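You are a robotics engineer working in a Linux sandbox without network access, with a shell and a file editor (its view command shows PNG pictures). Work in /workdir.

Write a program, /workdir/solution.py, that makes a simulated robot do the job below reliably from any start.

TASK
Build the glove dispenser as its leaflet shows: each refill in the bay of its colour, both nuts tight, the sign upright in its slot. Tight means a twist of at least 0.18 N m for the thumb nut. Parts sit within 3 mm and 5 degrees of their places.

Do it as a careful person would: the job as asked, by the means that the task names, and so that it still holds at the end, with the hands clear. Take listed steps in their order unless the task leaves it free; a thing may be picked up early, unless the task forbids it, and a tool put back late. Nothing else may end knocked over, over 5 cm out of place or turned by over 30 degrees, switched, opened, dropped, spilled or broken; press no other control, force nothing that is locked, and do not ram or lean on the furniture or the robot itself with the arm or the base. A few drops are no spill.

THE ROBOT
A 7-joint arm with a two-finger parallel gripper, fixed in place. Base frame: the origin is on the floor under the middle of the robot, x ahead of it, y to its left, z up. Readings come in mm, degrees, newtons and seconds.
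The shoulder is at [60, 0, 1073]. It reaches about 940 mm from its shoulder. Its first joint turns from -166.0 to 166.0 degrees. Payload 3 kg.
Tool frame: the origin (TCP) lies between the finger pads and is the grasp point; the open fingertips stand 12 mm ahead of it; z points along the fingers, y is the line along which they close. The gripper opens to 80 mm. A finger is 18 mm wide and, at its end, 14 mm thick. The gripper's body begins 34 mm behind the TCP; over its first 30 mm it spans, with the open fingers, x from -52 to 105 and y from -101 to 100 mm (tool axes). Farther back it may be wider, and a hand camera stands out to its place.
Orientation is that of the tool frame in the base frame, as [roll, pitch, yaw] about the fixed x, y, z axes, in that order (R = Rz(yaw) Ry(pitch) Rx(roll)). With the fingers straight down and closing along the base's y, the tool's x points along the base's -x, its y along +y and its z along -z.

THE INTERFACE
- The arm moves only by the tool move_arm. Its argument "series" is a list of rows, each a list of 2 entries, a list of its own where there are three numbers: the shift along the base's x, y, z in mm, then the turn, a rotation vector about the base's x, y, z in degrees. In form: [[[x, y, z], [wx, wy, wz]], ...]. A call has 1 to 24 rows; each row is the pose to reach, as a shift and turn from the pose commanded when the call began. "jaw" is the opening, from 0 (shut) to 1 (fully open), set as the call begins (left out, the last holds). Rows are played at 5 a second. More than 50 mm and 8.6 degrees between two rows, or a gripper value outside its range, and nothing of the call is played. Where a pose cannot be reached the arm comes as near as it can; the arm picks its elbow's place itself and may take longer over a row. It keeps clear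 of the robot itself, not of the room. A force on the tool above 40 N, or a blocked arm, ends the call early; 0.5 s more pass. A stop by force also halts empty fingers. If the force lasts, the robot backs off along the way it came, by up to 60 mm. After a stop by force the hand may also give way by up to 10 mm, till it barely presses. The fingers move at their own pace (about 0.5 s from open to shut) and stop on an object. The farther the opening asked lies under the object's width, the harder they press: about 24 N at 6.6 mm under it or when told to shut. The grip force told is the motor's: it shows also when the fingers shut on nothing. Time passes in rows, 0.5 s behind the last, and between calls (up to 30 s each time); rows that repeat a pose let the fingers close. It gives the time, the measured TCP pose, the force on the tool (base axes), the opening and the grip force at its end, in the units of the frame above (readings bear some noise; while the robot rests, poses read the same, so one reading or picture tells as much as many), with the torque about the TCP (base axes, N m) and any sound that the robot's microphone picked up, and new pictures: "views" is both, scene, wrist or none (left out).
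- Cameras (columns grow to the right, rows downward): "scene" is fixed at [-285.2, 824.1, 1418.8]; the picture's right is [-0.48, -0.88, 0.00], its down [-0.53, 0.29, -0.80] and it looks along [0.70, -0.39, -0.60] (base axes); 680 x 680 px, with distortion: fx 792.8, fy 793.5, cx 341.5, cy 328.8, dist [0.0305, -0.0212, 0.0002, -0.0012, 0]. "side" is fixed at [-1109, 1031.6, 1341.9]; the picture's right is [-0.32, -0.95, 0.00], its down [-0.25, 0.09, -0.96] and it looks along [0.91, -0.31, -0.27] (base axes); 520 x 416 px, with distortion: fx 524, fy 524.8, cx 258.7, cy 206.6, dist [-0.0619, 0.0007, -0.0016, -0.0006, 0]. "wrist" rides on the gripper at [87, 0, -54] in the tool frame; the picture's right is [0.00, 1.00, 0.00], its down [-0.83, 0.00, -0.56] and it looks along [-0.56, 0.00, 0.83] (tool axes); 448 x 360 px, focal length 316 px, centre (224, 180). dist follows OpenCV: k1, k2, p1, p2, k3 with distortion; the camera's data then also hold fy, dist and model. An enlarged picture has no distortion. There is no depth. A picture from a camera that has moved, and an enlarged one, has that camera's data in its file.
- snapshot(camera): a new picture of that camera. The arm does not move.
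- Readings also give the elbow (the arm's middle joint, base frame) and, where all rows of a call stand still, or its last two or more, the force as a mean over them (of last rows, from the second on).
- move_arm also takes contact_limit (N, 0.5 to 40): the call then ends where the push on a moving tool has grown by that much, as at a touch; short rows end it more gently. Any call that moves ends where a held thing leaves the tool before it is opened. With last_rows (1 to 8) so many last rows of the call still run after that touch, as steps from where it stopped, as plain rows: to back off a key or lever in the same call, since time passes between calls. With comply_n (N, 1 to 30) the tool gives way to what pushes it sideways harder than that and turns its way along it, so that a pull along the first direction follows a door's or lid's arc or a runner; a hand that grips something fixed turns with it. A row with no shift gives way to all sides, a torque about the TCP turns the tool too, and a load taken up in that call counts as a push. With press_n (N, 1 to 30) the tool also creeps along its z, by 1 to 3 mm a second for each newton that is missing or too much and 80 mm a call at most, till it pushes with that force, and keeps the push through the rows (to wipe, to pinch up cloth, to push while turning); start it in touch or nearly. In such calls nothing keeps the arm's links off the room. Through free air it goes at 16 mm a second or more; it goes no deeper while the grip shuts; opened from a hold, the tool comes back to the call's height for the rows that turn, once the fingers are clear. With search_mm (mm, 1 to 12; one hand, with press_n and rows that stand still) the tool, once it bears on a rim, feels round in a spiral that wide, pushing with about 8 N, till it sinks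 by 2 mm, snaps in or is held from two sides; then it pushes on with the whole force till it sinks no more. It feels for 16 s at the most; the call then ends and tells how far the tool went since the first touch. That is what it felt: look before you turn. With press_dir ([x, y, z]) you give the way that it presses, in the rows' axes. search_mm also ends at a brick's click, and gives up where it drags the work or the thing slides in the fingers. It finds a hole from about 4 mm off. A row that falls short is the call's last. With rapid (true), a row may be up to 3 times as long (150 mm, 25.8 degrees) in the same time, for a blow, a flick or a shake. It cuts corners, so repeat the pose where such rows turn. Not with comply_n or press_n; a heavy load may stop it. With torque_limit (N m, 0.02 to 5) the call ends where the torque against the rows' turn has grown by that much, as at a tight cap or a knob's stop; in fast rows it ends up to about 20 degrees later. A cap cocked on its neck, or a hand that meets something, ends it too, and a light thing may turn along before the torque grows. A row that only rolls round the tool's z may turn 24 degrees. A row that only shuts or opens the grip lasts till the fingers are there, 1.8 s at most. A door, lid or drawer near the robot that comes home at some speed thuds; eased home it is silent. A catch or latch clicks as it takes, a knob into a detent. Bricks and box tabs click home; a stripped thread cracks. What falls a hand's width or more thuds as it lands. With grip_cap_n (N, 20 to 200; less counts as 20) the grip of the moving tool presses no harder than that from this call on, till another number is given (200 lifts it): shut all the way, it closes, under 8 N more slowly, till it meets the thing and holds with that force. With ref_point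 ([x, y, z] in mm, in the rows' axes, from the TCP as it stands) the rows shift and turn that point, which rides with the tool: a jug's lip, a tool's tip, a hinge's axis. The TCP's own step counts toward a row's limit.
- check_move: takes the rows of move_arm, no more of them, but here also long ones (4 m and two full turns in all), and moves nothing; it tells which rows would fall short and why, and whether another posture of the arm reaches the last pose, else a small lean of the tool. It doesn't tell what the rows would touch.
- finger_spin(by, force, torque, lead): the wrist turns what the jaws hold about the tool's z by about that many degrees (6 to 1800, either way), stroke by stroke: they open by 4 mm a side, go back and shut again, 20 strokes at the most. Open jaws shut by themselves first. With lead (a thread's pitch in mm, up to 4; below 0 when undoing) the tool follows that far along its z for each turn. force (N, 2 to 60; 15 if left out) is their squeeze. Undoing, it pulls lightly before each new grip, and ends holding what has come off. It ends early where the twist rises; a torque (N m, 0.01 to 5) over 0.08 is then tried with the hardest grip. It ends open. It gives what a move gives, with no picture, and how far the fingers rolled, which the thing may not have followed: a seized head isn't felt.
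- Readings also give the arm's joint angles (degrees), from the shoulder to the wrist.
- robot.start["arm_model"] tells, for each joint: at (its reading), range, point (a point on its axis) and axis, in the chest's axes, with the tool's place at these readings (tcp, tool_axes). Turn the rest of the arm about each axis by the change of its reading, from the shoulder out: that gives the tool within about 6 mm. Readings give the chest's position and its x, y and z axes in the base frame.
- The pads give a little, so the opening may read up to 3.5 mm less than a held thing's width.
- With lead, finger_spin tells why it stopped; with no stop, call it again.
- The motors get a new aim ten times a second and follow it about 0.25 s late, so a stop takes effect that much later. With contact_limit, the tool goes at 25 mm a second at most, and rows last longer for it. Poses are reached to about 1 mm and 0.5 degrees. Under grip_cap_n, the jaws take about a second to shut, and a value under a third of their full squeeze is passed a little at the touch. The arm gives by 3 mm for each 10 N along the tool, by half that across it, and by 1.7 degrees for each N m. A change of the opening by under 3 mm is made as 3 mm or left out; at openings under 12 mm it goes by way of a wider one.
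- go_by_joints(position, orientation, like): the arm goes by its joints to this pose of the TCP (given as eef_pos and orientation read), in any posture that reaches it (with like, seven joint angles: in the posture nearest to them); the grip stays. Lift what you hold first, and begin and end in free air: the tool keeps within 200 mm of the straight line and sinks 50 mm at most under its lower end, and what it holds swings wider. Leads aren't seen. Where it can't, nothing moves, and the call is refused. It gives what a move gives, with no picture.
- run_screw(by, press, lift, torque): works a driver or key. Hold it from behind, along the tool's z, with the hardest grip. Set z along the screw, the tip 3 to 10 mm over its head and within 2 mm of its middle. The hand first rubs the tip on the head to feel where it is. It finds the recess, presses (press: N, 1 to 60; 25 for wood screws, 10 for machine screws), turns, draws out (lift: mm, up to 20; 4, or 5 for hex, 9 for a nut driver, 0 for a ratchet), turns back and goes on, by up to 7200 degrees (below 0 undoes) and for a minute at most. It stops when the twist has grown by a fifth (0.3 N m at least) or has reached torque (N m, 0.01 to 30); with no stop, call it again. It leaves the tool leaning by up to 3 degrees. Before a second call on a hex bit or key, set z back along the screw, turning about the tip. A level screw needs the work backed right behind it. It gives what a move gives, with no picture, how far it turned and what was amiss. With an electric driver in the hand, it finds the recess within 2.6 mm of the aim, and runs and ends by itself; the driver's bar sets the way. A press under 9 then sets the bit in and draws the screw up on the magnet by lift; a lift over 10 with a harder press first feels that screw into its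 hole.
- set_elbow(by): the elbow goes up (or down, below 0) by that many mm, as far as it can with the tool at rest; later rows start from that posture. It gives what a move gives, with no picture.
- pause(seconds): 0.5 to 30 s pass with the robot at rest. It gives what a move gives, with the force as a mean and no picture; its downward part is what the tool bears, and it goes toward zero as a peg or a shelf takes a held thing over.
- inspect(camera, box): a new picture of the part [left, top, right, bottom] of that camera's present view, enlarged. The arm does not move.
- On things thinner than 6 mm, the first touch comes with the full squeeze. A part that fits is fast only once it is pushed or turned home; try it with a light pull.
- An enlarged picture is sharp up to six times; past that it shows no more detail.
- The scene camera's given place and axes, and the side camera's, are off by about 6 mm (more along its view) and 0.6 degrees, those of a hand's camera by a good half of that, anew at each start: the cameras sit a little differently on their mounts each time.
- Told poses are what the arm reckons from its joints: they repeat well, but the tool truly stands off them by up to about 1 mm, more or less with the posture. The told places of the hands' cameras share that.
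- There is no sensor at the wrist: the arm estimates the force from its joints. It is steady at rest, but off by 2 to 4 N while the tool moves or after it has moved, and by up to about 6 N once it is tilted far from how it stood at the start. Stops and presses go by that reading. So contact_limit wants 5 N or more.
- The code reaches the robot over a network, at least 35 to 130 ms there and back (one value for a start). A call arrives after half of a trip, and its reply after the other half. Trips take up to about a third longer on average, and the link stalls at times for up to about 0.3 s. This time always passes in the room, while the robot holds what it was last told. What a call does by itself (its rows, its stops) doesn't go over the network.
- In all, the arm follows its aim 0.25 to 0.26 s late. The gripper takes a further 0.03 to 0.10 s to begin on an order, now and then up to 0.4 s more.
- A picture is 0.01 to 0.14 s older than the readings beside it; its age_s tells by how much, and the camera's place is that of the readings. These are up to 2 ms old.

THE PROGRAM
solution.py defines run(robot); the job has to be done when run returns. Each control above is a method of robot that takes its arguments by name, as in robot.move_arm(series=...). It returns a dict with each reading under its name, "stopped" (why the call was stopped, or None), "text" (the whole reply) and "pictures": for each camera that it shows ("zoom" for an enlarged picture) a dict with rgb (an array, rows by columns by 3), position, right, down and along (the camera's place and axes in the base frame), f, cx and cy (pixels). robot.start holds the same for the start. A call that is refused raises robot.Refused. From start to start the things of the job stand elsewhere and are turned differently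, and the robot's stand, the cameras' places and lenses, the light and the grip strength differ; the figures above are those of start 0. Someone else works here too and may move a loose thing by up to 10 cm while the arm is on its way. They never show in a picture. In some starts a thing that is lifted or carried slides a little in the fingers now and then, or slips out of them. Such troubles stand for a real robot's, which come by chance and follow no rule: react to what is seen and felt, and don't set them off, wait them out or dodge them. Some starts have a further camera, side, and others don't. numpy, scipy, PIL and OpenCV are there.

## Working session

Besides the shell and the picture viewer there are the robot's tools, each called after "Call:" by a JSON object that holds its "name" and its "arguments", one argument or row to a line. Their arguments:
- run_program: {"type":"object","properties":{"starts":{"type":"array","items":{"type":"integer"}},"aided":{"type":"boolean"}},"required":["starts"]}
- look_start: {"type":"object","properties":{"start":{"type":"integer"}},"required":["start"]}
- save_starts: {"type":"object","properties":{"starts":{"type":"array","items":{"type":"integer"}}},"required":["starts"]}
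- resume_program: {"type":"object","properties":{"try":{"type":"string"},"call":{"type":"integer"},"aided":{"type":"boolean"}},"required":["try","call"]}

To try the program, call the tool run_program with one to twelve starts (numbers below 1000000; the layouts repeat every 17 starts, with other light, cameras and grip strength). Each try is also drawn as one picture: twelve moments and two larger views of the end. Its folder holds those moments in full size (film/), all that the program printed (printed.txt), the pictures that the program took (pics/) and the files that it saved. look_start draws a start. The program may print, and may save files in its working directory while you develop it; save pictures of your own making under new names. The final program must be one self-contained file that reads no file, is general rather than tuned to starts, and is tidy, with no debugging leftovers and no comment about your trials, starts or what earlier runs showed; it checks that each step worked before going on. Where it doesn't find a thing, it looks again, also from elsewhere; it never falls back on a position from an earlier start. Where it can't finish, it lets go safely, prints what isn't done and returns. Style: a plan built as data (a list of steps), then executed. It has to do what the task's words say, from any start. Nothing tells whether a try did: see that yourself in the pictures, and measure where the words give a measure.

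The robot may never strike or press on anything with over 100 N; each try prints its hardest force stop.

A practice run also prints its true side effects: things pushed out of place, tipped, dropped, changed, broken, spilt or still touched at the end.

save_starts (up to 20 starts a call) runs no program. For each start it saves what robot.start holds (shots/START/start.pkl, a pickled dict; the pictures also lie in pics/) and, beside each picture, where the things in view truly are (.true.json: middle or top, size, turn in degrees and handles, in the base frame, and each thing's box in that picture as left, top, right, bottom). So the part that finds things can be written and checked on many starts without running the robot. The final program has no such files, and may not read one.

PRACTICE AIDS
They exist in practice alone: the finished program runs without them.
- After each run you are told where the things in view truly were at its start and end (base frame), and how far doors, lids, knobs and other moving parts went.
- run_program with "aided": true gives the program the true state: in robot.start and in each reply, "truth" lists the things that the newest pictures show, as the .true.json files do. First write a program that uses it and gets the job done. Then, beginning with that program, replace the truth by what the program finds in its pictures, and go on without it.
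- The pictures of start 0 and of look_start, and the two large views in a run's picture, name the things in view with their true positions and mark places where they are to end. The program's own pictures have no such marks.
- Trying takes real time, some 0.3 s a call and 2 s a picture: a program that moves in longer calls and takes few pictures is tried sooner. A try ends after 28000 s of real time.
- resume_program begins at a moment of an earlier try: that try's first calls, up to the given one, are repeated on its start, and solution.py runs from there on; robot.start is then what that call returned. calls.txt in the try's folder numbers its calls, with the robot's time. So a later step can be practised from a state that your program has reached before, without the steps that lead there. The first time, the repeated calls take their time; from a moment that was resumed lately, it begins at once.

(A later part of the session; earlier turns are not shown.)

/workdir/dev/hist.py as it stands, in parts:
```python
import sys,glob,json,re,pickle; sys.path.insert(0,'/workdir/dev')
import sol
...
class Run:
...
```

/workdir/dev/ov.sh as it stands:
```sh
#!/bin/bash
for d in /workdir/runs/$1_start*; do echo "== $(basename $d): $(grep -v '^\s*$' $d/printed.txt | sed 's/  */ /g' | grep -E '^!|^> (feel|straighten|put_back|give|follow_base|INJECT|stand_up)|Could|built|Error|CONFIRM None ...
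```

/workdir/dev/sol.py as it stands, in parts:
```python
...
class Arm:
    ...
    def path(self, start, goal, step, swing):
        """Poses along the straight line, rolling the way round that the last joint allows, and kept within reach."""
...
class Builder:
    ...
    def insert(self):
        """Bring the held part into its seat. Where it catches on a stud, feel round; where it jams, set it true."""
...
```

```bash
cd /workdir; for s in 71 75; do echo "=== $s"; awk '/^> take/{buf=""} {buf=buf"\n"$0} /^! line_up/{print buf; f=1; n=0; next} f&&n<400{n++; if($0~/^[>!]|FALLEN|TURN|PARTS|SEAT/)print}' runs/036_start$s/printed.txt | sed 's/; the commanded.*//; s/ q\[.*\] / /' | grep -v pause | cut -c1-210 | head -42; done
```

```text
=== 71

> take green refill
  #199 t288 move_a 2 [[0.0, 0.0, 0.0], [0.0, 0.0, 0.0]] {'jaw': 0.0} -> [260.1, 709.8, 791.9] F[-1.7, 1.6, 1.3] g39.7/31.2 
  #200 t289 move_a 5 [[0.0, 0.0, 25.0], [0.0, 0.0, 0.0]]  -> [260.0, 709.1, 815.9] F[-1.6, 1.0, -0.1] g39.7/30.7 
> line_up
  #201 t291 move_a 6 [[0.0, 0.0, 136.9], [0.0, 0.0, 0.0]]  -> [260.0, 709.1, 953.0] F[-1.3, 0.9, 0.6] g0.0/24.3 stopped in row 6: the held thing left the tool
     TEXT wrist_torque: [-0.12, 0.01, 0.08] | heard: thud | stopped in row 6: the held thing left the tool
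! line_up: Trouble stopped in row 6: the held thing left the tool
> recover
> fit green refill
> survey
> confirm sign
> confirm thumb nut
> confirm thumb nut
> spot_fallen green refill
 FALLEN (array([215.1 , 750.92, 743.93]), array([-1.  , -0.01,  0.02]))
 PARTS [('sign', [708.6, 323.8, 791.9]), ('green refill', [215.1, 750.9, 743.9]), ('orange refill', [307.5, 664.1, 760.6]), ('keeper bar', [599.8, 354.2, 730.6]), ('thumb nut', [609.5, 249.3, 731.3]), ('thumb n
> stand_up green refill
> plan_turn green refill
 TURN cost 15.49 gap 80.0 at [-12.  49.  -0.] tool z [ 0.59  0.64 -0.49] x [0.35 0.35 0.87] then z [-0.36  0.34 -0.87] rest [123.05 623.32 781.71] up [0. 1. 0.]
> take green refill
> set_down
> let_go
> survey
> spot_fallen green refill
 FALLEN (array([124.39, 621.48, 782.08]), array([0.01, 1.  , 0.  ]))
 PARTS [('sign', [708.6, 323.8, 791.9]), ('green refill', [124.4, 621.5, 782.1]), ('orange refill', [307.5, 664.1, 760.6]), ('keeper bar', [599.8, 354.2, 730.6]), ('thumb nut', [609.5, 249.3, 731.3]), ('thumb n
> stand_up green refill
> plan_turn green refill
 TURN cost 2.72 gap 50.0 at [-0. 49. 28.] tool z [-0.34 -0.36 -0.87] x [ 0.58  0.64 -0.5 ] then z [ 0.59  0.63 -0.5 ] rest [181.19 568.6  759.71] up [0. 0. 1.]
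> take green refill
> set_down
> let_go
> survey
 PARTS [('sign', [708.6, 323.8, 791.9]), ('green refill', [182.2, 568.6, 759.6]), ('orange refill', [307.5, 664.1, 760.6]), ('keeper bar', [599.8, 354.2, 730.6]), ('thumb nut', [609.5, 249.3, 731.3]), ('thumb n
> surround green refill
> take green refill
> line_up
> insert
> let_go
> check_seat green refill
 SEAT green refill [-0.66  0.83  0.37  0.22  0.06 -0.07]
=== 75

> take blue refill
  #150 t209 move_a 2 [[0.0, 0.0, 0.0], [0.0, 0.0, 0.0]] {'jaw': 0.0} -> [321.0, 750.4, 793.1] F[0.7, -1.4, -0.2] g39.6/41.7 
  #151 t211 move_a 5 [[0.0, 0.0, 25.0], [0.0, 0.0, 0.0]]  -> [320.7, 750.1, 817.5] F[0.5, -0.1, -1.5] g39.6/41.8 
> line_up
  #152 t213 move_a 6 [[0.0, 0.0, 136.6], [0.0, 0.0, 0.0]]  -> [321.1, 749.9, 954.2] F[0.3, 0.7, -1.4] g39.6/42.2 
  #153 t216 move_a 13 [[165.7, -307.9, -0.4], [0.3, 0.0, 84.1]]  -> [487.0, 442.0, 953.6] F[0.8, 0.6, -2.5] g39.2/42.4 
 FIT23 see_load x1 sup 0.89 col 1.00 seen 0.72 moved [-0.8   1.86 -4.21  3.04  0.08  0.09] at [479.65 451.85 916.35] yaw -139.79 pics [155, 156]
 FIT24 refit_base x1 sup 0.98 col 0.50 seen 0.33 moved [-0.24  0.76  0.32 -0.04 -0.02 -0.08] at [522.71 492.35 732.31] yaw 40.08 pics [155, 156]
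  #157 t220 move_a 5 [[-4.9, 4.1, -125.8], [2.5, 2.0, -0.1]]  -> [481.7, 446.9, 827.9] F[0.1, -0.1, -0.6] g0.0/0.0 stopped in row 5: the held thing left the tool
     TEXT wrist_torque: [0.06, 0.0, 0.15] | stopped in row 5: the held thing left the tool
! line_up: Trouble stopped in row 5: the held thing left the tool
> recover
> fit blue refill
> check_seat blue refill
 SEAT blue refill [-0.11  1.22  5.47  5.22 -0.04 -0.42]
 SEAT blue refill [-0.72  1.01  5.73  5.11  0.71 -0.55]
> survey
> confirm sign
> confirm thumb nut
> confirm thumb nut
 PARTS [('sign', [771.9, 322.0, 791.2]), ('blue refill', [475.9, 453.5, 773.4]), ('green refill', [377.8, 714.7, 759.2]), ('orange refill', [425.1, 668.3, 760.0]), ('keeper bar', [658.7, 314.9, 730.2]), ('thumb
> surround blue refill
> take blue refill
> line_up
> insert
> let_go
> check_seat blue refill
 SEAT blue refill [-0.72  0.97  0.17  0.46  0.04 -0.18]
> fit green refill
> survey
 PARTS [('sign', [771.9, 322.0, 791.2]), ('green refill', [377.8, 714.7, 759.2]), ('orange refill', [425.1, 668.3, 760.0]), ('keeper bar', [658.7, 314.9, 730.2]), ('thumb nut', [702.4, 217.9, 732.5]), ('thumb n
> surround green refill
> take green refill
> line_up
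> insert
> let_go
> check_seat green refill
 SEAT green refill [-0.87  0.77  0.1   0.4  -0.03 -0.08]
> fit orange refill
> survey
 PARTS [('sign', [771.9, 322.0, 791.2]), ('orange refill', [425.1, 668.3, 760.0]), ('keeper bar', [658.7, 314.9, 730.2]), ('thumb nut', [702.4, 217.9, 732.5]), ('thumb nut', [670.6, 167.3, 731.5])]
```

Call:
{"name": "run_program", "arguments": {
  "starts": [79,80,81,82,83,84,85,86,87,88,89,90]
}}

```text
start 79: the program ran to its end; ended at 1022 s after 647 calls; force stops 0; side effects: none; picture: runs/037_start79/film.png
truly, at the start (base frame, mm): dispenser base middle [318.0, 563.0, 774.0], turned -48.0 degrees; side cheek middle [6.0, 664.0, 760.0], turned -48.0 degrees; side cheek middle [59.0, 605.0, 760.0], turned -48.0 degrees; blue glove refill middle [104.0, 788.0, 760.0], turned -48.0 degrees; green glove refill middle [149.0, 739.0, 760.0], turned -48.0 degrees; orange glove refill middle [193.0, 690.0, 760.0], turned -48.0 degrees; keeper bar middle [479.0, 406.0, 729.0], turned 38.0 degrees; gloves sign middle [588.0, 374.0, 791.0], turned 38.0 degrees; thumb nut middle [487.0, 300.0, 731.0], turned -52.0 degrees; thumb nut middle [440.0, 263.0, 731.0], turned -52.0 degrees; dispenser fittings tray middle [509.0, 369.0, 729.0], turned -52.0 degrees; loose stack of plastic gloves middle [730.0, 238.0, 723.0], its own corners [[642.0, 245.0, 722.0], [734.0, 149.0, 723.0], [826.0, 255.0, 723.0], [719.0, 333.0, 722.0]], 100% lying open
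truly, at the end (base frame, mm): dispenser base middle [318.0, 561.0, 774.0], turned -48.0 degrees; side cheek middle [245.0, 643.0, 768.0], turned 132.0 degrees; side cheek middle [391.0, 480.0, 768.0], turned -48.0 degrees; blue glove refill middle [277.0, 606.0, 768.0], turned 132.0 degrees; green glove refill middle [318.0, 562.0, 768.0], turned 132.0 degrees; orange glove refill middle [357.0, 517.0, 768.0], turned 132.0 degrees; keeper bar middle [350.0, 591.0, 810.0], turned 132.0 degrees; gloves sign middle [373.0, 612.0, 799.0], turned 132.0 degrees; thumb nut middle [423.0, 510.0, 822.0], turned -83.0 degrees; thumb nut middle [278.0, 672.0, 822.0], turned 91.0 degrees; dispenser fittings tray middle [508.0, 369.0, 729.0], turned -51.0 degrees; loose stack of plastic gloves middle [730.0, 238.0, 723.0], its own corners [[642.0, 245.0, 722.0], [734.0, 149.0, 723.0], [826.0, 255.0, 723.0], [719.0, 333.0, 722.0]], 100% lying open
truly, parts that move: upper organiser drawer slides from 0 (shut) to 145 (open) mm: 0 at the start, 0 to 0 on the way, 0 at the end; lower organiser drawer slides from 0 (shut) to 145 (open) mm: 0 at the start, 0 to 0 on the way, 0 at the end

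start 80: the program ran to its end; ended at 1079 s after 701 calls; force stops 0; side effects: none; picture: runs/037_start80/film.png
truly, at the start (base frame, mm): dispenser base middle [297.0, 553.0, 774.0], turned -155.0 degrees; side cheek middle [16.0, 692.0, 760.0], turned -47.0 degrees; side cheek middle [71.0, 634.0, 760.0], turned -47.0 degrees; blue glove refill middle [111.0, 818.0, 760.0], turned -47.0 degrees; green glove refill middle [157.0, 770.0, 760.0], turned -47.0 degrees; orange glove refill middle [202.0, 722.0, 760.0], turned -47.0 degrees; keeper bar middle [423.0, 342.0, 729.0], turned 51.0 degrees; gloves sign middle [536.0, 334.0, 791.0], turned 51.0 degrees; thumb nut middle [454.0, 240.0, 731.0], turned -39.0 degrees; thumb nut middle [416.0, 193.0, 731.0], turned -39.0 degrees; dispenser fittings tray middle [460.0, 312.0, 729.0], turned -39.0 degrees
truly, at the end (base frame, mm): dispenser base middle [297.0, 552.0, 774.0], turned -154.0 degrees; side cheek middle [395.0, 600.0, 768.0], turned 26.0 degrees; side cheek middle [200.0, 505.0, 768.0], turned 26.0 degrees; blue glove refill middle [352.0, 579.0, 768.0], turned 26.0 degrees; green glove refill middle [297.0, 553.0, 768.0], turned 26.0 degrees; orange glove refill middle [244.0, 526.0, 768.0], turned 26.0 degrees; keeper bar middle [316.0, 513.0, 810.0], turned -154.0 degrees; gloves sign middle [330.0, 486.0, 799.0], turned -154.0 degrees; thumb nut middle [219.0, 465.0, 822.0], turned 54.0 degrees; thumb nut middle [415.0, 561.0, 822.0], turned -104.0 degrees; dispenser fittings tray middle [460.0, 312.0, 729.0], turned -39.0 degrees
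truly, parts that move: upper organiser drawer slides from 0 (shut) to 145 (open) mm: 0 at the start, 0 to 0 on the way, 0 at the end; lower organiser drawer slides from 0 (shut) to 145 (open) mm: 0 at the start, 0 to 0 on the way, 0 at the end

start 81: the program ran to its end; ended at 1118 s after 706 calls; force stops 0; side effects: none; picture: runs/037_start81/film.png
truly, at the start (base frame, mm): dispenser base middle [442.0, 470.0, 774.0], turned -49.0 degrees; side cheek middle [209.0, 657.0, 760.0], turned -41.0 degrees; side cheek middle [270.0, 605.0, 760.0], turned -41.0 degrees; blue glove refill middle [291.0, 792.0, 760.0], turned -41.0 degrees; green glove refill middle [341.0, 749.0, 760.0], turned -41.0 degrees; orange glove refill middle [391.0, 706.0, 760.0], turned -41.0 degrees; keeper bar middle [621.0, 326.0, 729.0], turned 48.0 degrees; gloves sign middle [733.0, 313.0, 791.0], turned 48.0 degrees; thumb nut middle [647.0, 223.0, 731.0], turned -42.0 degrees; thumb nut middle [607.0, 178.0, 731.0], turned -42.0 degrees
truly, at the end (base frame, mm): dispenser base middle [442.0, 469.0, 774.0], turned -49.0 degrees; side cheek middle [371.0, 552.0, 768.0], turned 130.0 degrees; side cheek middle [512.0, 386.0, 768.0], turned 131.0 degrees; blue glove refill middle [402.0, 515.0, 768.0], turned -49.0 degrees; green glove refill middle [442.0, 470.0, 768.0], turned -49.0 degrees; orange glove refill middle [480.0, 423.0, 768.0], turned -49.0 degrees; keeper bar middle [475.0, 497.0, 810.0], turned 131.0 degrees; gloves sign middle [498.0, 517.0, 799.0], turned 131.0 degrees; thumb nut middle [546.0, 414.0, 822.0], turned -104.0 degrees; thumb nut middle [404.0, 580.0, 822.0], turned 86.0 degrees
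truly, parts that move: upper organiser drawer slides from 0 (shut) to 145 (open) mm: 0 at the start, 0 to 0 on the way, 0 at the end; lower organiser drawer slides from 0 (shut) to 145 (open) mm: 0 at the start, 0 to 0 on the way, 0 at the end

start 82: the program ran to its end; ended at 1041 s after 656 calls; force stops 0; side effects: none; picture: runs/037_start82/film.png
truly, at the start (base frame, mm): dispenser base middle [421.0, 531.0, 774.0], turned -39.0 degrees; side cheek middle [126.0, 660.0, 760.0], turned -45.0 degrees; side cheek middle [183.0, 604.0, 760.0], turned -45.0 degrees; blue glove refill middle [218.0, 789.0, 760.0], turned -45.0 degrees; green glove refill middle [265.0, 742.0, 760.0], turned -45.0 degrees; orange glove refill middle [312.0, 696.0, 760.0], turned -45.0 degrees; keeper bar middle [571.0, 348.0, 729.0], turned 52.0 degrees; gloves sign middle [684.0, 342.0, 791.0], turned 52.0 degrees; thumb nut middle [603.0, 247.0, 731.0], turned -38.0 degrees; thumb nut middle [566.0, 200.0, 731.0], turned -38.0 degrees
truly, at the end (base frame, mm): dispenser base middle [422.0, 530.0, 774.0], turned -39.0 degrees; side cheek middle [338.0, 599.0, 768.0], turned 141.0 degrees; side cheek middle [506.0, 461.0, 768.0], turned 141.0 degrees; blue glove refill middle [375.0, 569.0, 768.0], turned -39.0 degrees; green glove refill middle [421.0, 531.0, 768.0], turned -39.0 degrees; orange glove refill middle [468.0, 492.0, 768.0], turned 141.0 degrees; keeper bar middle [449.0, 564.0, 810.0], turned 141.0 degrees; gloves sign middle [468.0, 588.0, 799.0], turned 141.0 degrees; thumb nut middle [534.0, 496.0, 822.0], turned -77.0 degrees; thumb nut middle [364.0, 633.0, 822.0], turned -134.0 degrees
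truly, parts that move: upper organiser drawer slides from 0 (shut) to 145 (open) mm: 0 at the start, 0 to 0 on the way, 0 at the end; lower organiser drawer slides from 0 (shut) to 145 (open) mm: 0 at the start, 0 to 0 on the way, 0 at the end

start 83: the program ran to its end; ended at 1096 s after 688 calls; force stops 0; side effects: none; picture: runs/037_start83/film.png
truly, at the start (base frame, mm): dispenser base middle [498.0, 463.0, 774.0], turned 24.0 degrees; side cheek middle [198.0, 562.0, 760.0], turned -44.0 degrees; side cheek middle [255.0, 507.0, 760.0], turned -44.0 degrees; blue glove refill middle [288.0, 693.0, 760.0], turned -44.0 degrees; green glove refill middle [335.0, 647.0, 760.0], turned -44.0 degrees; orange glove refill middle [383.0, 601.0, 760.0], turned -44.0 degrees; keeper bar middle [604.0, 257.0, 729.0], turned 55.0 degrees; gloves sign middle [718.0, 258.0, 791.0], turned 55.0 degrees; thumb nut middle [642.0, 158.0, 731.0], turned -35.0 degrees; thumb nut middle [608.0, 109.0, 731.0], turned -35.0 degrees; dispenser fittings tray middle [644.0, 230.0, 729.0], turned -35.0 degrees
truly, at the end (base frame, mm): dispenser base middle [498.0, 462.0, 774.0], turned 24.0 degrees; side cheek middle [399.0, 418.0, 768.0], turned 24.0 degrees; side cheek middle [599.0, 506.0, 768.0], turned 24.0 degrees; blue glove refill middle [443.0, 438.0, 768.0], turned 24.0 degrees; green glove refill middle [499.0, 462.0, 768.0], turned 24.0 degrees; orange glove refill middle [553.0, 487.0, 768.0], turned 24.0 degrees; keeper bar middle [481.0, 503.0, 810.0], turned -156.0 degrees; gloves sign middle [468.0, 531.0, 799.0], turned 24.0 degrees; thumb nut middle [580.0, 546.0, 822.0], turned 53.0 degrees; thumb nut middle [380.0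, 459.0, 822.0], turned 162.0 degrees; dispenser fittings tray middle [644.0, 230.0, 729.0], turned -35.0 degrees
truly, parts that move: upper organiser drawer slides from 0 (shut) to 145 (open) mm: 0 at the start, 0 to 0 on the way, 0 at the end; lower organiser drawer slides from 0 (shut) to 145 (open) mm: 0 at the start, 0 to 0 on the way, 0 at the end

start 84: the program ran to its end; ended at 1135 s after 711 calls; force stops 1, the hardest at 40 N; side effects: none; picture: runs/037_start84/film.png
truly, at the start (base frame, mm): dispenser base middle [553.0, 375.0, 774.0], turned -48.0 degrees; side cheek middle [329.0, 586.0, 760.0], turned -47.0 degrees; side cheek middle [384.0, 527.0, 760.0], turned -47.0 degrees; blue glove refill middle [426.0, 711.0, 760.0], turned -47.0 degrees; green glove refill middle [471.0, 663.0, 760.0], turned -47.0 degrees; orange glove refill middle [516.0, 614.0, 760.0], turned -47.0 degrees; keeper bar middle [775.0, 248.0, 729.0], turned 27.0 degrees; gloves sign middle [875.0, 195.0, 791.0], turned 27.0 degrees; thumb nut middle [762.0, 143.0, 731.0], turned -63.0 degrees; thumb nut middle [708.0, 116.0, 731.0], turned -63.0 degrees; refill tray middle [414.0, 610.0, 725.0], turned -47.0 degrees
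truly, at the end (base frame, mm): dispenser base middle [553.0, 376.0, 774.0], turned -48.0 degrees; side cheek middle [480.0, 457.0, 768.0], turned 132.0 degrees; side cheek middle [626.0, 295.0, 768.0], turned 132.0 degrees; blue glove refill middle [512.0, 420.0, 768.0], turned -48.0 degrees; green glove refill middle [553.0, 375.0, 768.0], turned -48.0 degrees; orange glove refill middle [594.0, 331.0, 768.0], turned -48.0 degrees; keeper bar middle [586.0, 405.0, 810.0], turned 132.0 degrees; gloves sign middle [608.0, 425.0, 799.0], turned 132.0 degrees; thumb nut middle [658.0, 324.0, 822.0], turned -102.0 degrees; thumb nut middle [512.0, 486.0, 822.0], turned -160.0 degrees; refill tray middle [414.0, 610.0, 725.0], turned -47.0 degrees
truly, parts that move: upper organiser drawer slides from 0 (shut) to 145 (open) mm: 0 at the start, 0 to 0 on the way, 0 at the end; lower organiser drawer slides from 0 (shut) to 145 (open) mm: 0 at the start, 0 to 0 on the way, 0 at the end

start 85: the program ran to its end; ended at 1055 s after 692 calls; force stops 0; side effects: none; picture: runs/037_start85/film.png
truly, at the start (base frame, mm): dispenser base middle [435.0, 480.0, 774.0], turned -47.0 degrees; side cheek middle [195.0, 643.0, 760.0], turned -41.0 degrees; side cheek middle [255.0, 591.0, 760.0], turned -41.0 degrees; blue glove refill middle [277.0, 778.0, 760.0], turned -41.0 degrees; green glove refill middle [327.0, 735.0, 760.0], turned -41.0 degrees; orange glove refill middle [377.0, 692.0, 760.0], turned -41.0 degrees; keeper bar middle [622.0, 351.0, 729.0], turned 37.0 degrees; gloves sign middle [730.0, 315.0, 791.0], turned 37.0 degrees; thumb nut middle [626.0, 245.0, 731.0], turned -53.0 degrees; thumb nut middle [578.0,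 209.0, 731.0], turned -53.0 degrees; dispenser fittings tray middle [651.0, 313.0, 729.0], turned -53.0 degrees
truly, at the end (base frame, mm): dispenser base middle [435.0, 479.0, 774.0], turned -47.0 degrees; side cheek middle [362.0, 560.0, 768.0], turned 133.0 degrees; side cheek middle [509.0, 398.0, 768.0], turned 133.0 degrees; blue glove refill middle [396.0, 523.0, 768.0], turned -47.0 degrees; green glove refill middle [436.0, 479.0, 768.0], turned -48.0 degrees; orange glove refill middle [476.0, 434.0, 768.0], turned -48.0 degrees; keeper bar middle [468.0, 509.0, 810.0], turned 133.0 degrees; gloves sign middle [490.0, 530.0, 799.0], turned 133.0 degrees; thumb nut middle [542.0, 428.0, 822.0], turned -92.0 degrees; thumb nut middle [394.0, 589.0, 822.0], turned 90.0 degrees; dispenser fittings tray middle [651.0, 313.0, 729.0], turned -53.0 degrees
truly, parts that move: upper organiser drawer slides from 0 (shut) to 145 (open) mm: 0 at the start, 0 to 0 on the way, 0 at the end; lower organiser drawer slides from 0 (shut) to 145 (open) mm: 0 at the start, 0 to 0 on the way, 0 at the end

start 86: the program ran to its end; ended at 1192 s after 755 calls; force stops 0; side effects: none; picture: runs/037_start86/film.png
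truly, at the start (base frame, mm): dispenser base middle [266.0, 627.0, 774.0], turned 45.0 degrees; side cheek middle [-45.0, 710.0, 760.0], turned -47.0 degrees; side cheek middle [9.0, 651.0, 760.0], turned -47.0 degrees; blue glove refill middle [52.0, 834.0, 760.0], turned -47.0 degrees; green glove refill middle [97.0, 786.0, 760.0], turned -47.0 degrees; orange glove refill middle [141.0, 737.0, 760.0], turned -47.0 degrees; keeper bar middle [423.0, 500.0, 729.0], turned 39.0 degrees; gloves sign middle [532.0, 469.0, 791.0], turned 39.0 degrees; thumb nut middle [432.0, 394.0, 731.0], turned -51.0 degrees; thumb nut middle [386.0, 356.0, 731.0], turned -51.0 degrees; dispenser fittings tray middle [453.0, 463.0, 729.0], turned -51.0 degrees; loose stack of plastic gloves middle [659.0, 309.0, 723.0], its own corners [[571.0, 316.0, 722.0], [663.0, 220.0, 723.0], [755.0, 326.0, 723.0], [649.0, 404.0, 722.0]], 100% lying open
truly, at the end (base frame, mm): dispenser base middle [266.0, 625.0, 774.0], turned 46.0 degrees; side cheek middle [190.0, 547.0, 768.0], turned 45.0 degrees; side cheek middle [342.0, 703.0, 768.0], turned 46.0 degrees; blue glove refill middle [225.0, 583.0, 768.0], turned 46.0 degrees; green glove refill middle [266.0, 625.0, 768.0], turned 46.0 degrees; orange glove refill middle [308.0, 669.0, 768.0], turned 46.0 degrees; keeper bar middle [234.0, 656.0, 810.0], turned 45.0 degrees; gloves sign middle [212.0, 678.0, 799.0], turned 46.0 degrees; thumb nut middle [310.0, 734.0, 822.0], turned 115.0 degrees; thumb nut middle [158.0, 578.0, 822.0], turned -162.0 degrees; dispenser fittings tray middle [453.0, 463.0, 729.0], turned -51.0 degrees; loose stack of plastic gloves middle [659.0, 309.0, 723.0], its own corners [[571.0, 316.0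, 722.0], [663.0, 220.0, 723.0], [755.0, 326.0, 723.0], [649.0, 404.0, 722.0]], 100% lying open
truly, parts that move: upper organiser drawer slides from 0 (shut) to 145 (open) mm: 0 at the start, 0 to 0 on the way, 0 at the end; lower organiser drawer slides from 0 (shut) to 145 (open) mm: 0 at the start, 0 to 0 on the way, 0 at the end

start 87: the program ran to its end; ended at 796 s after 393 calls; force stops 0; side effects: none; picture: runs/037_start87/film.png
truly, at the start (base frame, mm): dispenser base middle [423.0, 446.0, 774.0], turned -46.0 degrees; side cheek middle [206.0, 652.0, 760.0], turned -46.0 degrees; side cheek middle [262.0, 594.0, 760.0], turned -46.0 degrees; blue glove refill middle [300.0, 779.0, 760.0], turned -46.0 degrees; green glove refill middle [346.0, 732.0, 760.0], turned -46.0 degrees; orange glove refill middle [392.0, 684.0, 760.0], turned -46.0 degrees; keeper bar middle [624.0, 339.0, 729.0], turned 54.0 degrees; gloves sign middle [737.0, 337.0, 791.0], turned 54.0 degrees; thumb nut middle [660.0, 239.0, 731.0], turned -36.0 degrees; thumb nut middle [625.0, 190.0, 731.0], turned -36.0 degrees; refill tray middle [290.0, 677.0, 725.0], turned -46.0 degrees
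truly, at the end (base frame, mm): dispenser base middle [423.0, 446.0, 774.0], turned -46.0 degrees; side cheek middle [259.0, 593.0, 760.0], turned 133.0 degrees; side cheek middle [225.0, 632.0, 733.0], turned 16.0 degrees; blue glove refill middle [300.0, 779.0, 760.0], turned -46.0 degrees; green glove refill middle [346.0, 732.0, 760.0], turned -46.0 degrees; orange glove refill middle [392.0, 684.0, 760.0], turned -46.0 degrees; keeper bar middle [624.0, 339.0, 729.0], turned 54.0 degrees; gloves sign middle [737.0, 337.0, 791.0], turned 54.0 degrees; thumb nut middle [660.0, 239.0, 731.0], turned -36.0 degrees; thumb nut middle [625.0, 190.0, 731.0], turned -36.0 degrees; refill tray middle [290.0, 677.0, 725.0], turned -46.0 degrees; packet of large gloves middle [190.0, 886.0, 723.0], its own corners [[175.0, 740.0, 721.0], [253.0, 826.0, 720.0], [129.0, 950.0, 720.0], [46.0, 872.0, 726.0]], 75% lying open
truly, parts that move: upper organiser drawer slides from 0 (shut) to 145 (open) mm: 0 at the start, 0 to 0 on the way, 0 at the end; lower organiser drawer slides from 0 (shut) to 145 (open) mm: 0 at the start, 0 to 0 on the way, 0 at the end

start 88: the program ran to its end; ended at 1111 s after 717 calls; force stops 0; side effects: none; picture: runs/037_start88/film.png
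truly, at the start (base frame, mm): dispenser base middle [435.0, 538.0, 774.0], turned 65.0 degrees; side cheek middle [122.0, 624.0, 760.0], turned -43.0 degrees; side cheek middle [181.0, 569.0, 760.0], turned -43.0 degrees; blue glove refill middle [211.0, 755.0, 760.0], turned -43.0 degrees; green glove refill middle [259.0, 709.0, 760.0], turned -43.0 degrees; orange glove refill middle [307.0, 664.0, 760.0], turned -43.0 degrees; keeper bar middle [599.0, 355.0, 729.0], turned 39.0 degrees; gloves sign middle [708.0, 324.0, 791.0], turned 39.0 degrees; thumb nut middle [609.0, 249.0, 731.0], turned -51.0 degrees; thumb nut middle [562.0, 211.0, 731.0], turned -51.0 degrees; dispenser fittings tray middle [630.0, 318.0, 729.0], turned -51.0 degrees
truly, at the end (base frame, mm): dispenser base middle [434.0, 536.0, 774.0], turned 64.0 degrees; side cheek middle [387.0, 438.0, 768.0], turned -116.0 degrees; side cheek middle [481.0, 634.0, 768.0], turned -115.0 degrees; blue glove refill middle [408.0, 483.0, 768.0], turned 64.0 degrees; green glove refill middle [434.0, 536.0, 768.0], turned 64.0 degrees; orange glove refill middle [460.0, 590.0, 768.0], turned 64.0 degrees; keeper bar middle [394.0, 555.0, 810.0], turned 64.0 degrees; gloves sign middle [367.0, 569.0, 799.0], turned 64.0 degrees; thumb nut middle [442.0, 653.0, 822.0], turned 80.0 degrees; thumb nut middle [347.0, 457.0, 822.0], turned -82.0 degrees; dispenser fittings tray middle [629.0, 318.0, 729.0], turned -51.0 degrees
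truly, parts that move: upper organiser drawer slides from 0 (shut) to 145 (open) mm: 0 at the start, 0 to 0 on the way, 0 at the end; lower organiser drawer slides from 0 (shut) to 145 (open) mm: 0 at the start, 0 to 0 on the way, 0 at the end

start 89: the program ran to its end; ended at 1200 s after 824 calls; force stops 0; side effects: none; picture: runs/037_start89/film.png
truly, at the start (base frame, mm): dispenser base middle [468.0, 520.0, 774.0], turned -138.0 degrees; side cheek middle [150.0, 600.0, 760.0], turned -51.0 degrees; side cheek middle [200.0, 538.0, 760.0], turned -51.0 degrees; blue glove refill middle [256.0, 718.0, 760.0], turned -51.0 degrees; green glove refill middle [297.0, 666.0, 760.0], turned -51.0 degrees; orange glove refill middle [339.0, 614.0, 760.0], turned -51.0 degrees; keeper bar middle [611.0, 338.0, 729.0], turned 35.0 degrees; gloves sign middle [718.0, 300.0, 791.0], turned 35.0 degrees; thumb nut middle [613.0, 232.0, 731.0], turned -55.0 degrees; thumb nut middle [564.0, 197.0, 731.0], turned -55.0 degrees; dispenser fittings tray middle [639.0, 299.0, 729.0], turned -55.0 degrees
truly, at the end (base frame, mm): dispenser base middle [469.0, 519.0, 774.0], turned -137.0 degrees; side cheek middle [549.0, 593.0, 768.0], turned -137.0 degrees; side cheek middle [389.0, 446.0, 768.0], turned 43.0 degrees; blue glove refill middle [513.0, 560.0, 768.0], turned 43.0 degrees; green glove refill middle [469.0, 519.0, 768.0], turned 43.0 degrees; orange glove refill middle [426.0, 479.0, 768.0], turned 43.0 degrees; keeper bar middle [498.0, 487.0, 810.0], turned 43.0 degrees; gloves sign middle [718.0, 300.0, 791.0], turned 35.0 degrees; thumb nut middle [627.0, 288.0, 731.0], turned -55.0 degrees; thumb nut middle [579.0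, 561.0, 822.0], turned -35.0 degrees; dispenser fittings tray middle [639.0, 299.0, 729.0], turned -55.0 degrees; loose stack of plastic gloves middle [871.0, 167.0, 723.0], its own corners [[784.0, 174.0, 722.0], [875.0, 79.0, 723.0], [967.0, 184.0, 723.0], [861.0, 262.0, 722.0]], 100% lying open
truly, parts that move: upper organiser drawer slides from 0 (shut) to 145 (open) mm: 0 at the start, 0 to 0 on the way, 0 at the end; lower organiser drawer slides from 0 (shut) to 145 (open) mm: 0 at the start, 0 to 0 on the way, 0 at the end

start 90: the program ran to its end; ended at 1339 s after 848 calls; force stops 0; side effects: none; picture: runs/037_start90/film.png
truly, at the start (base frame, mm): dispenser base middle [494.0, 514.0, 774.0], turned -124.0 degrees; side cheek middle [167.0, 625.0, 760.0], turned -46.0 degrees; side cheek middle [223.0, 567.0, 760.0], turned -46.0 degrees; blue glove refill middle [261.0, 752.0, 760.0], turned -46.0 degrees; green glove refill middle [307.0, 704.0, 760.0], turned -46.0 degrees; orange glove refill middle [353.0, 657.0, 760.0], turned -46.0 degrees; keeper bar middle [658.0, 348.0, 729.0], turned 39.0 degrees; gloves sign middle [767.0, 317.0, 791.0], turned 39.0 degrees; thumb nut middle [667.0, 242.0, 731.0], turned -51.0 degrees; thumb nut middle [620.0, 204.0, 731.0], turned -51.0 degrees; refill tray middle [251.0, 650.0, 725.0], turned -46.0 degrees; dispenser fittings tray middle [688.0, 311.0, 729.0], turned -51.0 degrees
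truly, at the end (base frame, mm): dispenser base middle [493.0, 514.0, 774.0], turned -124.0 degrees; side cheek middle [556.0, 604.0, 768.0], turned 56.0 degrees; side cheek middle [432.0, 424.0, 768.0], turned 56.0 degrees; blue glove refill middle [528.0, 564.0, 768.0], turned 56.0 degrees; green glove refill middle [494.0, 514.0, 768.0], turned 56.0 degrees; orange glove refill middle [460.0, 465.0, 768.0], turned 55.0 degrees; keeper bar middle [529.0, 490.0, 810.0], turned 55.0 degrees; gloves sign middle [554.0, 471.0, 799.0], turned 56.0 degrees; thumb nut middle [468.0, 399.0, 822.0], turned 71.0 degrees; thumb nut middle [591.0, 579.0, 822.0], turned 81.0 degrees; refill tray middle [251.0, 650.0, 725.0], turned -46.0 degrees; dispenser fittings tray middle [688.0, 311.0, 729.0], turned -51.0 degrees
truly, parts that move: upper organiser drawer slides from 0 (shut) to 145 (open) mm: 0 at the start, 0 to 0 on the way, 0 at the end; lower organiser drawer slides from 0 (shut) to 145 (open) mm: 0 at the start, 0 to 0 on the way, 0 at the end
```

```bash
cd /workdir; dev/ov.sh 037 30 2>&1 | cut -c1-1200
```

```text
== 037_start79: The dispenser is built.|
== 037_start80: CONFIRM None|> straighten|> feel_round|The dispenser is built.|
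== 037_start81: > straighten|> feel_round|! line_up: stopped in row 5: the held thing left the tool|The dispenser is built.|
== 037_start82: > straighten|The dispenser is built.|
== 037_start83: > straighten|The dispenser is built.|
== 037_start84: STOP#278|> straighten|The dispenser is built.|
== 037_start85: The dispenser is built.|
== 037_start86: > straighten|The dispenser is built.|
== 037_start87: ! line_up: stopped in row 16: the held thing left the tool|3 > stand_up cheek|! plan_turn: no way to stand the cheek up|> stand_up cheek|! plan_turn: no way to stand the cheek up|> stand_up cheek|! plan_turn: no way to stand the cheek up|> stand_up cheek|! plan_turn: no way to stand the cheek up|> stand_up cheek|! plan_turn: no way to stand the cheek up|> stand_up cheek|! plan_turn: no way to stand the cheek up|> stand_up cheek|! plan_turn: no way to stand the cheek up|> give_up|Could not fit the left cheek: no way to stand the cheek up.|
== 037_start88: The dispenser is built.|
== 037_start89: CONFIRM None|! surround: the thumb nut is not where it was|CONFIRM None|FALLEN None|2 ! surround: no room to take the thumb nut|FALLEN None|! surround: no room to take the thumb nut|FALLEN None|2 ! surround: no room to take the thumb nut|CONFIRM None|FALLEN None|CONFIRM None|! surround: no room to take the thumb nut|CONFIRM None|FALLEN None|! surround: no room to take the thumb nut|> give_up|Could not fit the right thumb nut: no room to take the thumb nut.|
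== 037_start90: 3  CONFIRM None|! survey: nowhere to be seen: thumb nut|FALLEN None|> straighten|The dispenser is built.|
```

```bash
cd /workdir; grep -n "^[>!]\|FALLEN\|TURN\|PARTS\|GRASP\|FIT.*see_lo\|TEXT" runs/037_start87/printed.txt | sed 's/; the commanded.*//' | cut -c1-200 | head -70
```

```text
2:> find_base
5:> calibrate
25:> survey
32:> confirm sign
36:> confirm thumb nut
41:> confirm thumb nut
51: PARTS [('sign', [735.7, 337.8, 790.2]), ('blue refill', [298.9, 779.0, 759.0]), ('green refill', [345.2, 731.6, 757.9]), ('orange refill', [391.5, 684.4, 758.4]), ('cheek', [204.7, 652.0, 759.7]),
52:> fit left cheek
53:> survey
54: PARTS [('sign', [735.7, 337.8, 790.2]), ('blue refill', [298.9, 779.0, 759.0]), ('green refill', [345.2, 731.6, 757.9]), ('orange refill', [391.5, 684.4, 758.4]), ('cheek', [204.7, 652.0, 759.7]),
55: GRASP cheek cost 0.25 gap 36.0 grip [-0.   0.  25.5] pitch 0 posture [133.79  33.46] [ 204.88 -162.85]
56: GRASP cheek cost 0.25 gap 36.0 grip [-0.   0.  25.5] pitch 0 posture [174.28  27.56] [ 204.88 -162.85]
57:> surround cheek
58: GRASP cheek cost 0.25 gap 36.0 grip [-0.   0.  25.5] pitch 0 posture [133.79  33.46] [ 204.88 -162.85]
62: FIT1 see_loose x1 sup 1.00 col 1.00 seen 1.00 moved [ 0.73 -0.55  0.47  0.04 -0.05 -0.05] at [204.56 652.9  760.16] yaw 133.98 pics [52]
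63: GRASP cheek cost 0.17 gap 36.0 grip [-0.   0.  25.5] pitch 0 posture [133.    33.54] [ 204.88 -162.85]
66: FIT2 see_loose x1 sup 1.00 col 1.00 seen 0.96 moved [-0.14  0.11 -0.08  0.03  0.02 -0.02] at [204.57 652.72 760.08] yaw 133.96 pics [55]
71:> take cheek
74:> line_up
77:     TEXT wrist_torque: [-0.2, 0.11, -0.01] | stopped in row 16: the held thing left the tool
78:! line_up: Trouble stopped in row 16: the held thing left the tool
79:> recover
84:> fit left cheek
85:> survey
89:> confirm sign
93:> confirm thumb nut
98:> confirm thumb nut
110:> spot_fallen cheek
123: FALLEN (array([370.42, 470.43, 754.3 ]), array([ 1.  , -0.06,  0.03]))
124:> spot_fallen cheek
139: FALLEN (array([222.99, 632.5 , 733.13]), array([ 1., -0.,  0.]))
140: PARTS [('sign', [735.6, 337.8, 790.4]), ('blue refill', [298.5, 780.1, 758.7]), ('green refill', [344.4, 732.2, 759.0]), ('orange refill', [390.6, 684.6, 758.6]), ('cheek', [370.4, 470.4, 754.3])
141:> stand_up cheek
142:> plan_turn cheek
144: TURN cost 12.94 gap 80.0 at [  1. -50.   0.] tool z [ 0.67 -0.49 -0.55] x [ 0.42 -0.35  0.83] then z [-0.35  0.36 -0.87] rest [260.28 594.13 783.71] up [ 0. -1.  0.]
148: FIT15 see_loose x1 sup 0.98 col 1.00 seen 1.00 moved [-0.68  0.62  0.2  -0.57 -0.1  -0.41] at [371.01 470.25 753.58] yaw -63.70 pics [117]
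157:> take cheek
160:> set_down
165:     TEXT wrist_torque: [-0.16, -0.21, -0.02] | stopped in row 15: the force on the tool changed by as much as was asked
166:> let_go
171:> survey
174:> spot_fallen cheek
187: FALLEN (array([259.27, 593.02, 783.97]), array([0., 1., 0.]))
188: PARTS [('sign', [735.6, 337.8, 790.4]), ('blue refill', [298.5, 780.1, 758.7]), ('green refill', [344.4, 732.2, 759.0]), ('orange refill', [390.6, 684.6, 758.6]), ('cheek', [259.3, 593.0, 784.0])
189:> stand_up cheek
190:> plan_turn cheek
192: TURN cost 1.00 gap 28.0 at [-0.   0.  28.5] tool z [ 0.62  0.61 -0.5 ] x [0.36 0.35 0.87] then z [ 0.36  0.35 -0.87] rest [260.28 594.13 760.21] up [0. 0. 1.]
197: FIT22 see_loose x1 sup 1.00 col 1.00 seen 1.00 moved [ 0.43 -0.29 -1.22 -0.12  0.02 -0.21] at [260.44 593.57 783.67] yaw -45.49 pics [153]
202:> take cheek
205:> set_down
213:     TEXT wrist_torque: [-0.13, 0.15, 0.04] | stopped in row 14: the force on the tool changed by as much as was asked
214:> let_go
219:> survey
223: PARTS [('sign', [735.6, 337.8, 790.4]), ('blue refill', [298.5, 780.1, 758.7]), ('green refill', [344.4, 732.2, 759.0]), ('orange refill', [390.6, 684.6, 758.6]), ('cheek', [257.8, 593.9, 759.8])
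224:> stand_up cheek
225:> plan_turn cheek
226:! plan_turn: Trouble no way to stand the cheek up
227:> recover
230:> fit left cheek
231:> survey
235:> confirm sign
240:> confirm thumb nut
245:> confirm thumb nut
256:> spot_fallen cheek
270: FALLEN (array([223.15, 632.25, 732.65]), array([ 1.  , -0.  ,  0.01]))
271: PARTS [('sign', [735.6, 338.0, 790.2]), ('blue refill', [298.7, 779.9, 758.8]), ('green refill', [344.5, 731.9, 759.2]), ('orange refill', [390.7, 684.4, 758.6]), ('cheek', [257.8, 593.9, 759.6])
272:> stand_up cheek
273:> plan_turn cheek
274:! plan_turn: Trouble no way to stand the cheek up
275:> recover
```

```bash
cd /workdir; sed -n 71,84p runs/037_start87/printed.txt | cut -c1-250; ls runs/037_start87/film; grep -n "FIT" runs/037_start87/printed.txt | sed -n 4,32p | cut -c1-170; python - <<'EOF'
import cv2,glob,numpy as np,sys
sys.path.insert(0,'/workdir/dev')
from hist import *
r=Run('037_start87')
ns=sorted(r.files)
print(ns[20:60])
ims=[]
for n in ns:
    if 64<=n<=112 or 170<=n<=176:
        im=cv2.imread(r.files[n]); cv2.putText(im,str(n),(5,20),0,.7,(0,255,255),2); ims.append(cv2.resize(im,(448,360)))
ims=ims[:12]+[np.zeros_like(ims[0])]*(12-len(ims[:12]))
cv2.imwrite('/workdir/v/f87.jpg',np.vstack([np.hstack(ims[i:i+4]) for i in range(0,12,4)]))
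EOF
```

```text
> take cheek
  #60 t84 move_a 2 [[0.0, 0.0, 0.0], [0.0, 0.0, 0.0]] {'jaw': 0.0} -> [204.2, 652.5, 784.8] F[0.0, 0.8, -0.3] g18.1/32.0 q[69, 44, 9, 98, -10, 38, 40] 
  #61 t85 move_a 5 [[0.0, 0.0, 25.0], [0.0, 0.0, 0.0]]  -> [203.8, 652.5, 809.8] F[1.2, 1.8, -1.0] g16.9/31.1 q[70, 41, 8, 99, -8, 40, 38] 
> line_up
  #62 t87 move_a 6 [[0.0, 0.0, 136.2], [0.0, 0.0, 0.0]]  -> [204.3, 652.5, 946.3] F[1.0, 0.5, -1.9] g16.9/31.6 q[69, 28, 10, 98, -6, 54, 37] 
  #63 t90 move_a 23 [[114.8, -121.7, -0.3], [0.1, 0.0, 158.7]]  -> [284.2, 568.8, 945.6] F[1.0, 1.3, 0.4] g0.0/25.0 q[43, 21, 27, 112, -12, 49, -77] stopped in row 16: the held thing left the tool; the commanded pose is now the measured one
     TEXT wrist_torque: [-0.2, 0.11, -0.01] | stopped in row 16: the held thing left the tool; the commanded pose is now the measured one
! line_up: Trouble stopped in row 16: the held thing left the tool; the commanded pose is now the measured one
> recover
  #64 t92 pause   {'seconds': 0.5} -> [283.9, 568.9, 945.8] F[1.1, 1.2, 0.4] g0.0/24.9 q[43, 21, 27, 112, -12, 49, -77] 
  #65 t93 pause   {'seconds': 0.5} -> [284.0, 568.9, 945.8] F[1.0, 1.2, 0.4] g0.0/25.2 q[43, 21, 27, 112, -12, 49, -77] 
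  #66 t94 move_a 2 [[0.0, 0.0, 0.0], [0.0, 0.0, 0.0]] {'jaw': 0.15} -> [284.0, 568.9, 945.8] F[1.1, 1.2, 0.4] g12.0/0.0 q[43, 21, 27, 112, -12, 49, -77] 
  #67 t95 move_a 1 [[0.0, 0.0, 5.0], [0.0, 0.0, 0.0]]  -> [284.1, 568.8, 951.1] F[1.6, 0.2, -0.5] g12.0/0.1 q[43, 21, 27, 112, -12, 50, -77] 
> fit left cheek
00_0s.png
01_21s.png
02_49s.png
03_79s.png
04_106s.png
05_155s.png
06_218s.png
07_299s.png
08_375s.png
09_515s.png
10_672s.png
11_796s.png
117: FIT3 spot_fallen x5 sup 0.83 col 1.00 seen 1.00 moved [-1.15 -0.63 -0.82 -0.5   1.15 -0.35] at [370.42 470.43 754.3 ] yaw 117.72 pics [95, 98, 101]
118: FIT4 spot_fallen x5 sup 0.83 col 1.00 seen 1.00 moved [-0.71  0.51  0.85 -0.53 -1.27  0.16] at [370.41 470.42 754.32] yaw 117.88 pics [95, 98, 101]
119: FIT5 spot_fallen x5 sup 0.60 col 1.00 seen 1.00 moved [ 1.55 -0.47  0.22 -0.36  3.67 -0.84] at [224.59 629.97 738.77] yaw 156.20 pics [95, 98, 101]
120: FIT6 spot_fallen x5 sup 0.79 col 1.00 seen 1.00 moved [ 1.45  0.23 -0.87 -0.06  9.94  1.47] at [370.42 470.22 755.  ] yaw 82.81 pics [95, 98, 101]
121: FIT7 spot_fallen x5 sup 0.55 col 1.00 seen 1.00 moved [ 0.91  0.5  -2.03  0.03  1.22 -5.55] at [373.19 469.81 741.59] yaw -32.29 pics [95, 98, 101]
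122: FIT8 spot_fallen x5 sup 0.70 col 1.00 seen 1.00 moved [ 1.59  0.63 -1.06 -0.36 -0.67  1.14] at [222.83 632.49 733.72] yaw -43.36 pics [95, 98, 101]
133: FIT9 spot_fallen x5 sup 0.80 col 1.00 seen 1.00 moved [ 0.83  0.51 -0.4   0.19  0.05  0.08] at [222.99 632.51 733.12] yaw -163.05 pics [105, 108, 112]
134: FIT10 spot_fallen x5 sup 0.45 col 1.00 seen 1.00 moved [11.59 -0.35 -5.11  0.   10.08 -1.11] at [222.01 633.97 730.87] yaw 128.30 pics [105, 108, 112]
135: FIT11 spot_fallen x5 sup 0.80 col 1.00 seen 1.00 moved [ 0.47  0.31  0.11  0.99 -4.21  0.56] at [222.98 632.51 733.13] yaw -163.76 pics [105, 108, 112]
136: FIT12 spot_fallen x5 sup 0.80 col 1.00 seen 1.00 moved [-0.94  0.3   0.27  0.   -1.13 -1.02] at [222.99 632.5  733.13] yaw -166.56 pics [105, 108, 112]
137: FIT13 spot_fallen x5 sup 0.39 col 0.99 seen 0.96 moved [ 0.19 -0.01 -0.09 -0.2   1.41  0.3 ] at [335.91 464.12 807.24] yaw -25.24 pics [105, 108, 112]
138: FIT14 spot_fallen x5 sup 0.63 col 0.88 seen 0.90 moved [-0.01 -0.09 -0.02  0.04 -0.01  0.04] at [344.97 457.42 873.91] yaw 133.27 pics [105, 108, 112]
148: FIT15 see_loose x1 sup 0.98 col 1.00 seen 1.00 moved [-0.68  0.62  0.2  -0.57 -0.1  -0.41] at [371.01 470.25 753.58] yaw -63.70 pics [117]
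181: FIT16 spot_fallen x1 sup 0.87 col 1.00 seen 1.00 moved [ 0.08  0.17  0.84 -0.58 -0.14  0.03] at [259.27 593.02 783.97] yaw 134.49 pics [141, 144, 147]
182: FIT17 spot_fallen x5 sup 0.47 col 1.00 seen 1.00 moved [ 6.4   0.39 -1.05 -0.01  3.58  0.7 ] at [342.45 488.25 745.77] yaw -41.35 pics [141, 144, 147]
183: FIT18 spot_fallen x1 sup 0.87 col 1.00 seen 1.00 moved [-0.04  1.72  0.53 -0.85 -0.12  0.08] at [259.27 593.02 783.97] yaw 134.49 pics [141, 144, 147]
184: FIT19 spot_fallen x5 sup 0.46 col 1.00 seen 0.97 moved [11.61  2.03 -3.63 -0.36 -5.73 -0.46] at [344.75 488.71 742.14] yaw -47.78 pics [141, 144, 147]
185: FIT20 spot_fallen x5 sup 0.42 col 0.98 seen 0.99 moved [-0.22  0.4   0.16  0.15 -1.04  0.57] at [358.4  505.21 751.07] yaw -30.62 pics [141, 144, 147]
186: FIT21 spot_fallen x5 sup 0.31 col 1.00 seen 1.00 moved [-0.02 -3.61  0.38 -0.37  0.29 -0.6 ] at [301.99 502.28 870.18] yaw 134.14 pics [141, 144, 147]
197: FIT22 see_loose x1 sup 1.00 col 1.00 seen 1.00 moved [ 0.43 -0.29 -1.22 -0.12  0.02 -0.21] at [260.44 593.57 783.67] yaw -45.49 pics [153]
264: FIT23 spot_fallen x1 sup 0.94 col 1.00 seen 1.00 moved [ 0.77  0.3  -0.01  0.02  0.71  0.21] at [223.15 632.25 732.65] yaw 138.69 pics [204, 208, 211]
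265: FIT24 spot_fallen x2 sup 0.86 col 1.00 seen 1.00 moved [ 5.05 -0.52 -2.49 -0.18 12.9  -1.31] at [223.18 632.22 732.85] yaw 128.75 pics [204, 208, 211]
266: FIT25 spot_fallen x5 sup 0.63 col 1.00 seen 1.00 moved [ 8.05  1.59  0.05 -0.24  0.94  7.23] at [223.61 632.36 728.85] yaw 36.64 pics [204, 208, 211]
267: FIT26 spot_fallen x5 sup 0.61 col 1.00 seen 1.00 moved [ 5.15 -0.83  0.1   0.02 -0.89 -5.36] at [223.45 632.39 728.88] yaw 39.92 pics [204, 208, 211]
268: FIT27 spot_fallen x5 sup 0.56 col 1.00 seen 1.00 moved [14.42 -5.17  0.3   0.43  4.1  -7.51] at [223.4  631.37 736.13] yaw -168.65 pics [204, 208, 211]
269: FIT28 spot_fallen x5 sup 0.59 col 1.00 seen 0.83 moved [ 4.64  0.18  1.18  0.05 -6.15  0.46] at [361.21 501.92 734.  ] yaw -47.15 pics [204, 208, 211]
311: FIT29 spot_fallen x1 sup 0.95 col 1.00 seen 1.00 moved [ 0.86  0.52 -0.05  0.08  0.42 -0.07] at [223.06 632.51 732.89] yaw 163.20 pics [241, 244, 247]
312: FIT30 spot_fallen x1 sup 0.95 col 1.00 seen 1.00 moved [ 1.56 -0.64  0.16  0.1  -0.79 -0.5 ] at [223.06 632.52 732.89] yaw 161.47 pics [241, 244, 247]
313: FIT31 spot_fallen x4 sup 0.88 col 1.00 seen 1.00 moved [ 4.45 -0.55 -2.39  0.11 12.88  0.06] at [223.18 632.43 732.76] yaw 140.28 pics [241, 244, 247]
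[78, 82, 86, 89, 92, 95, 98, 101, 105, 108, 112, 117, 138, 141, 144, 147, 153, 174, 180, 184, 188, 191, 194, 198, 201, 204, 208, 211, 216, 220, 224, 227, 230, 233, 237, 241, 244, 247, 252, 256]
```

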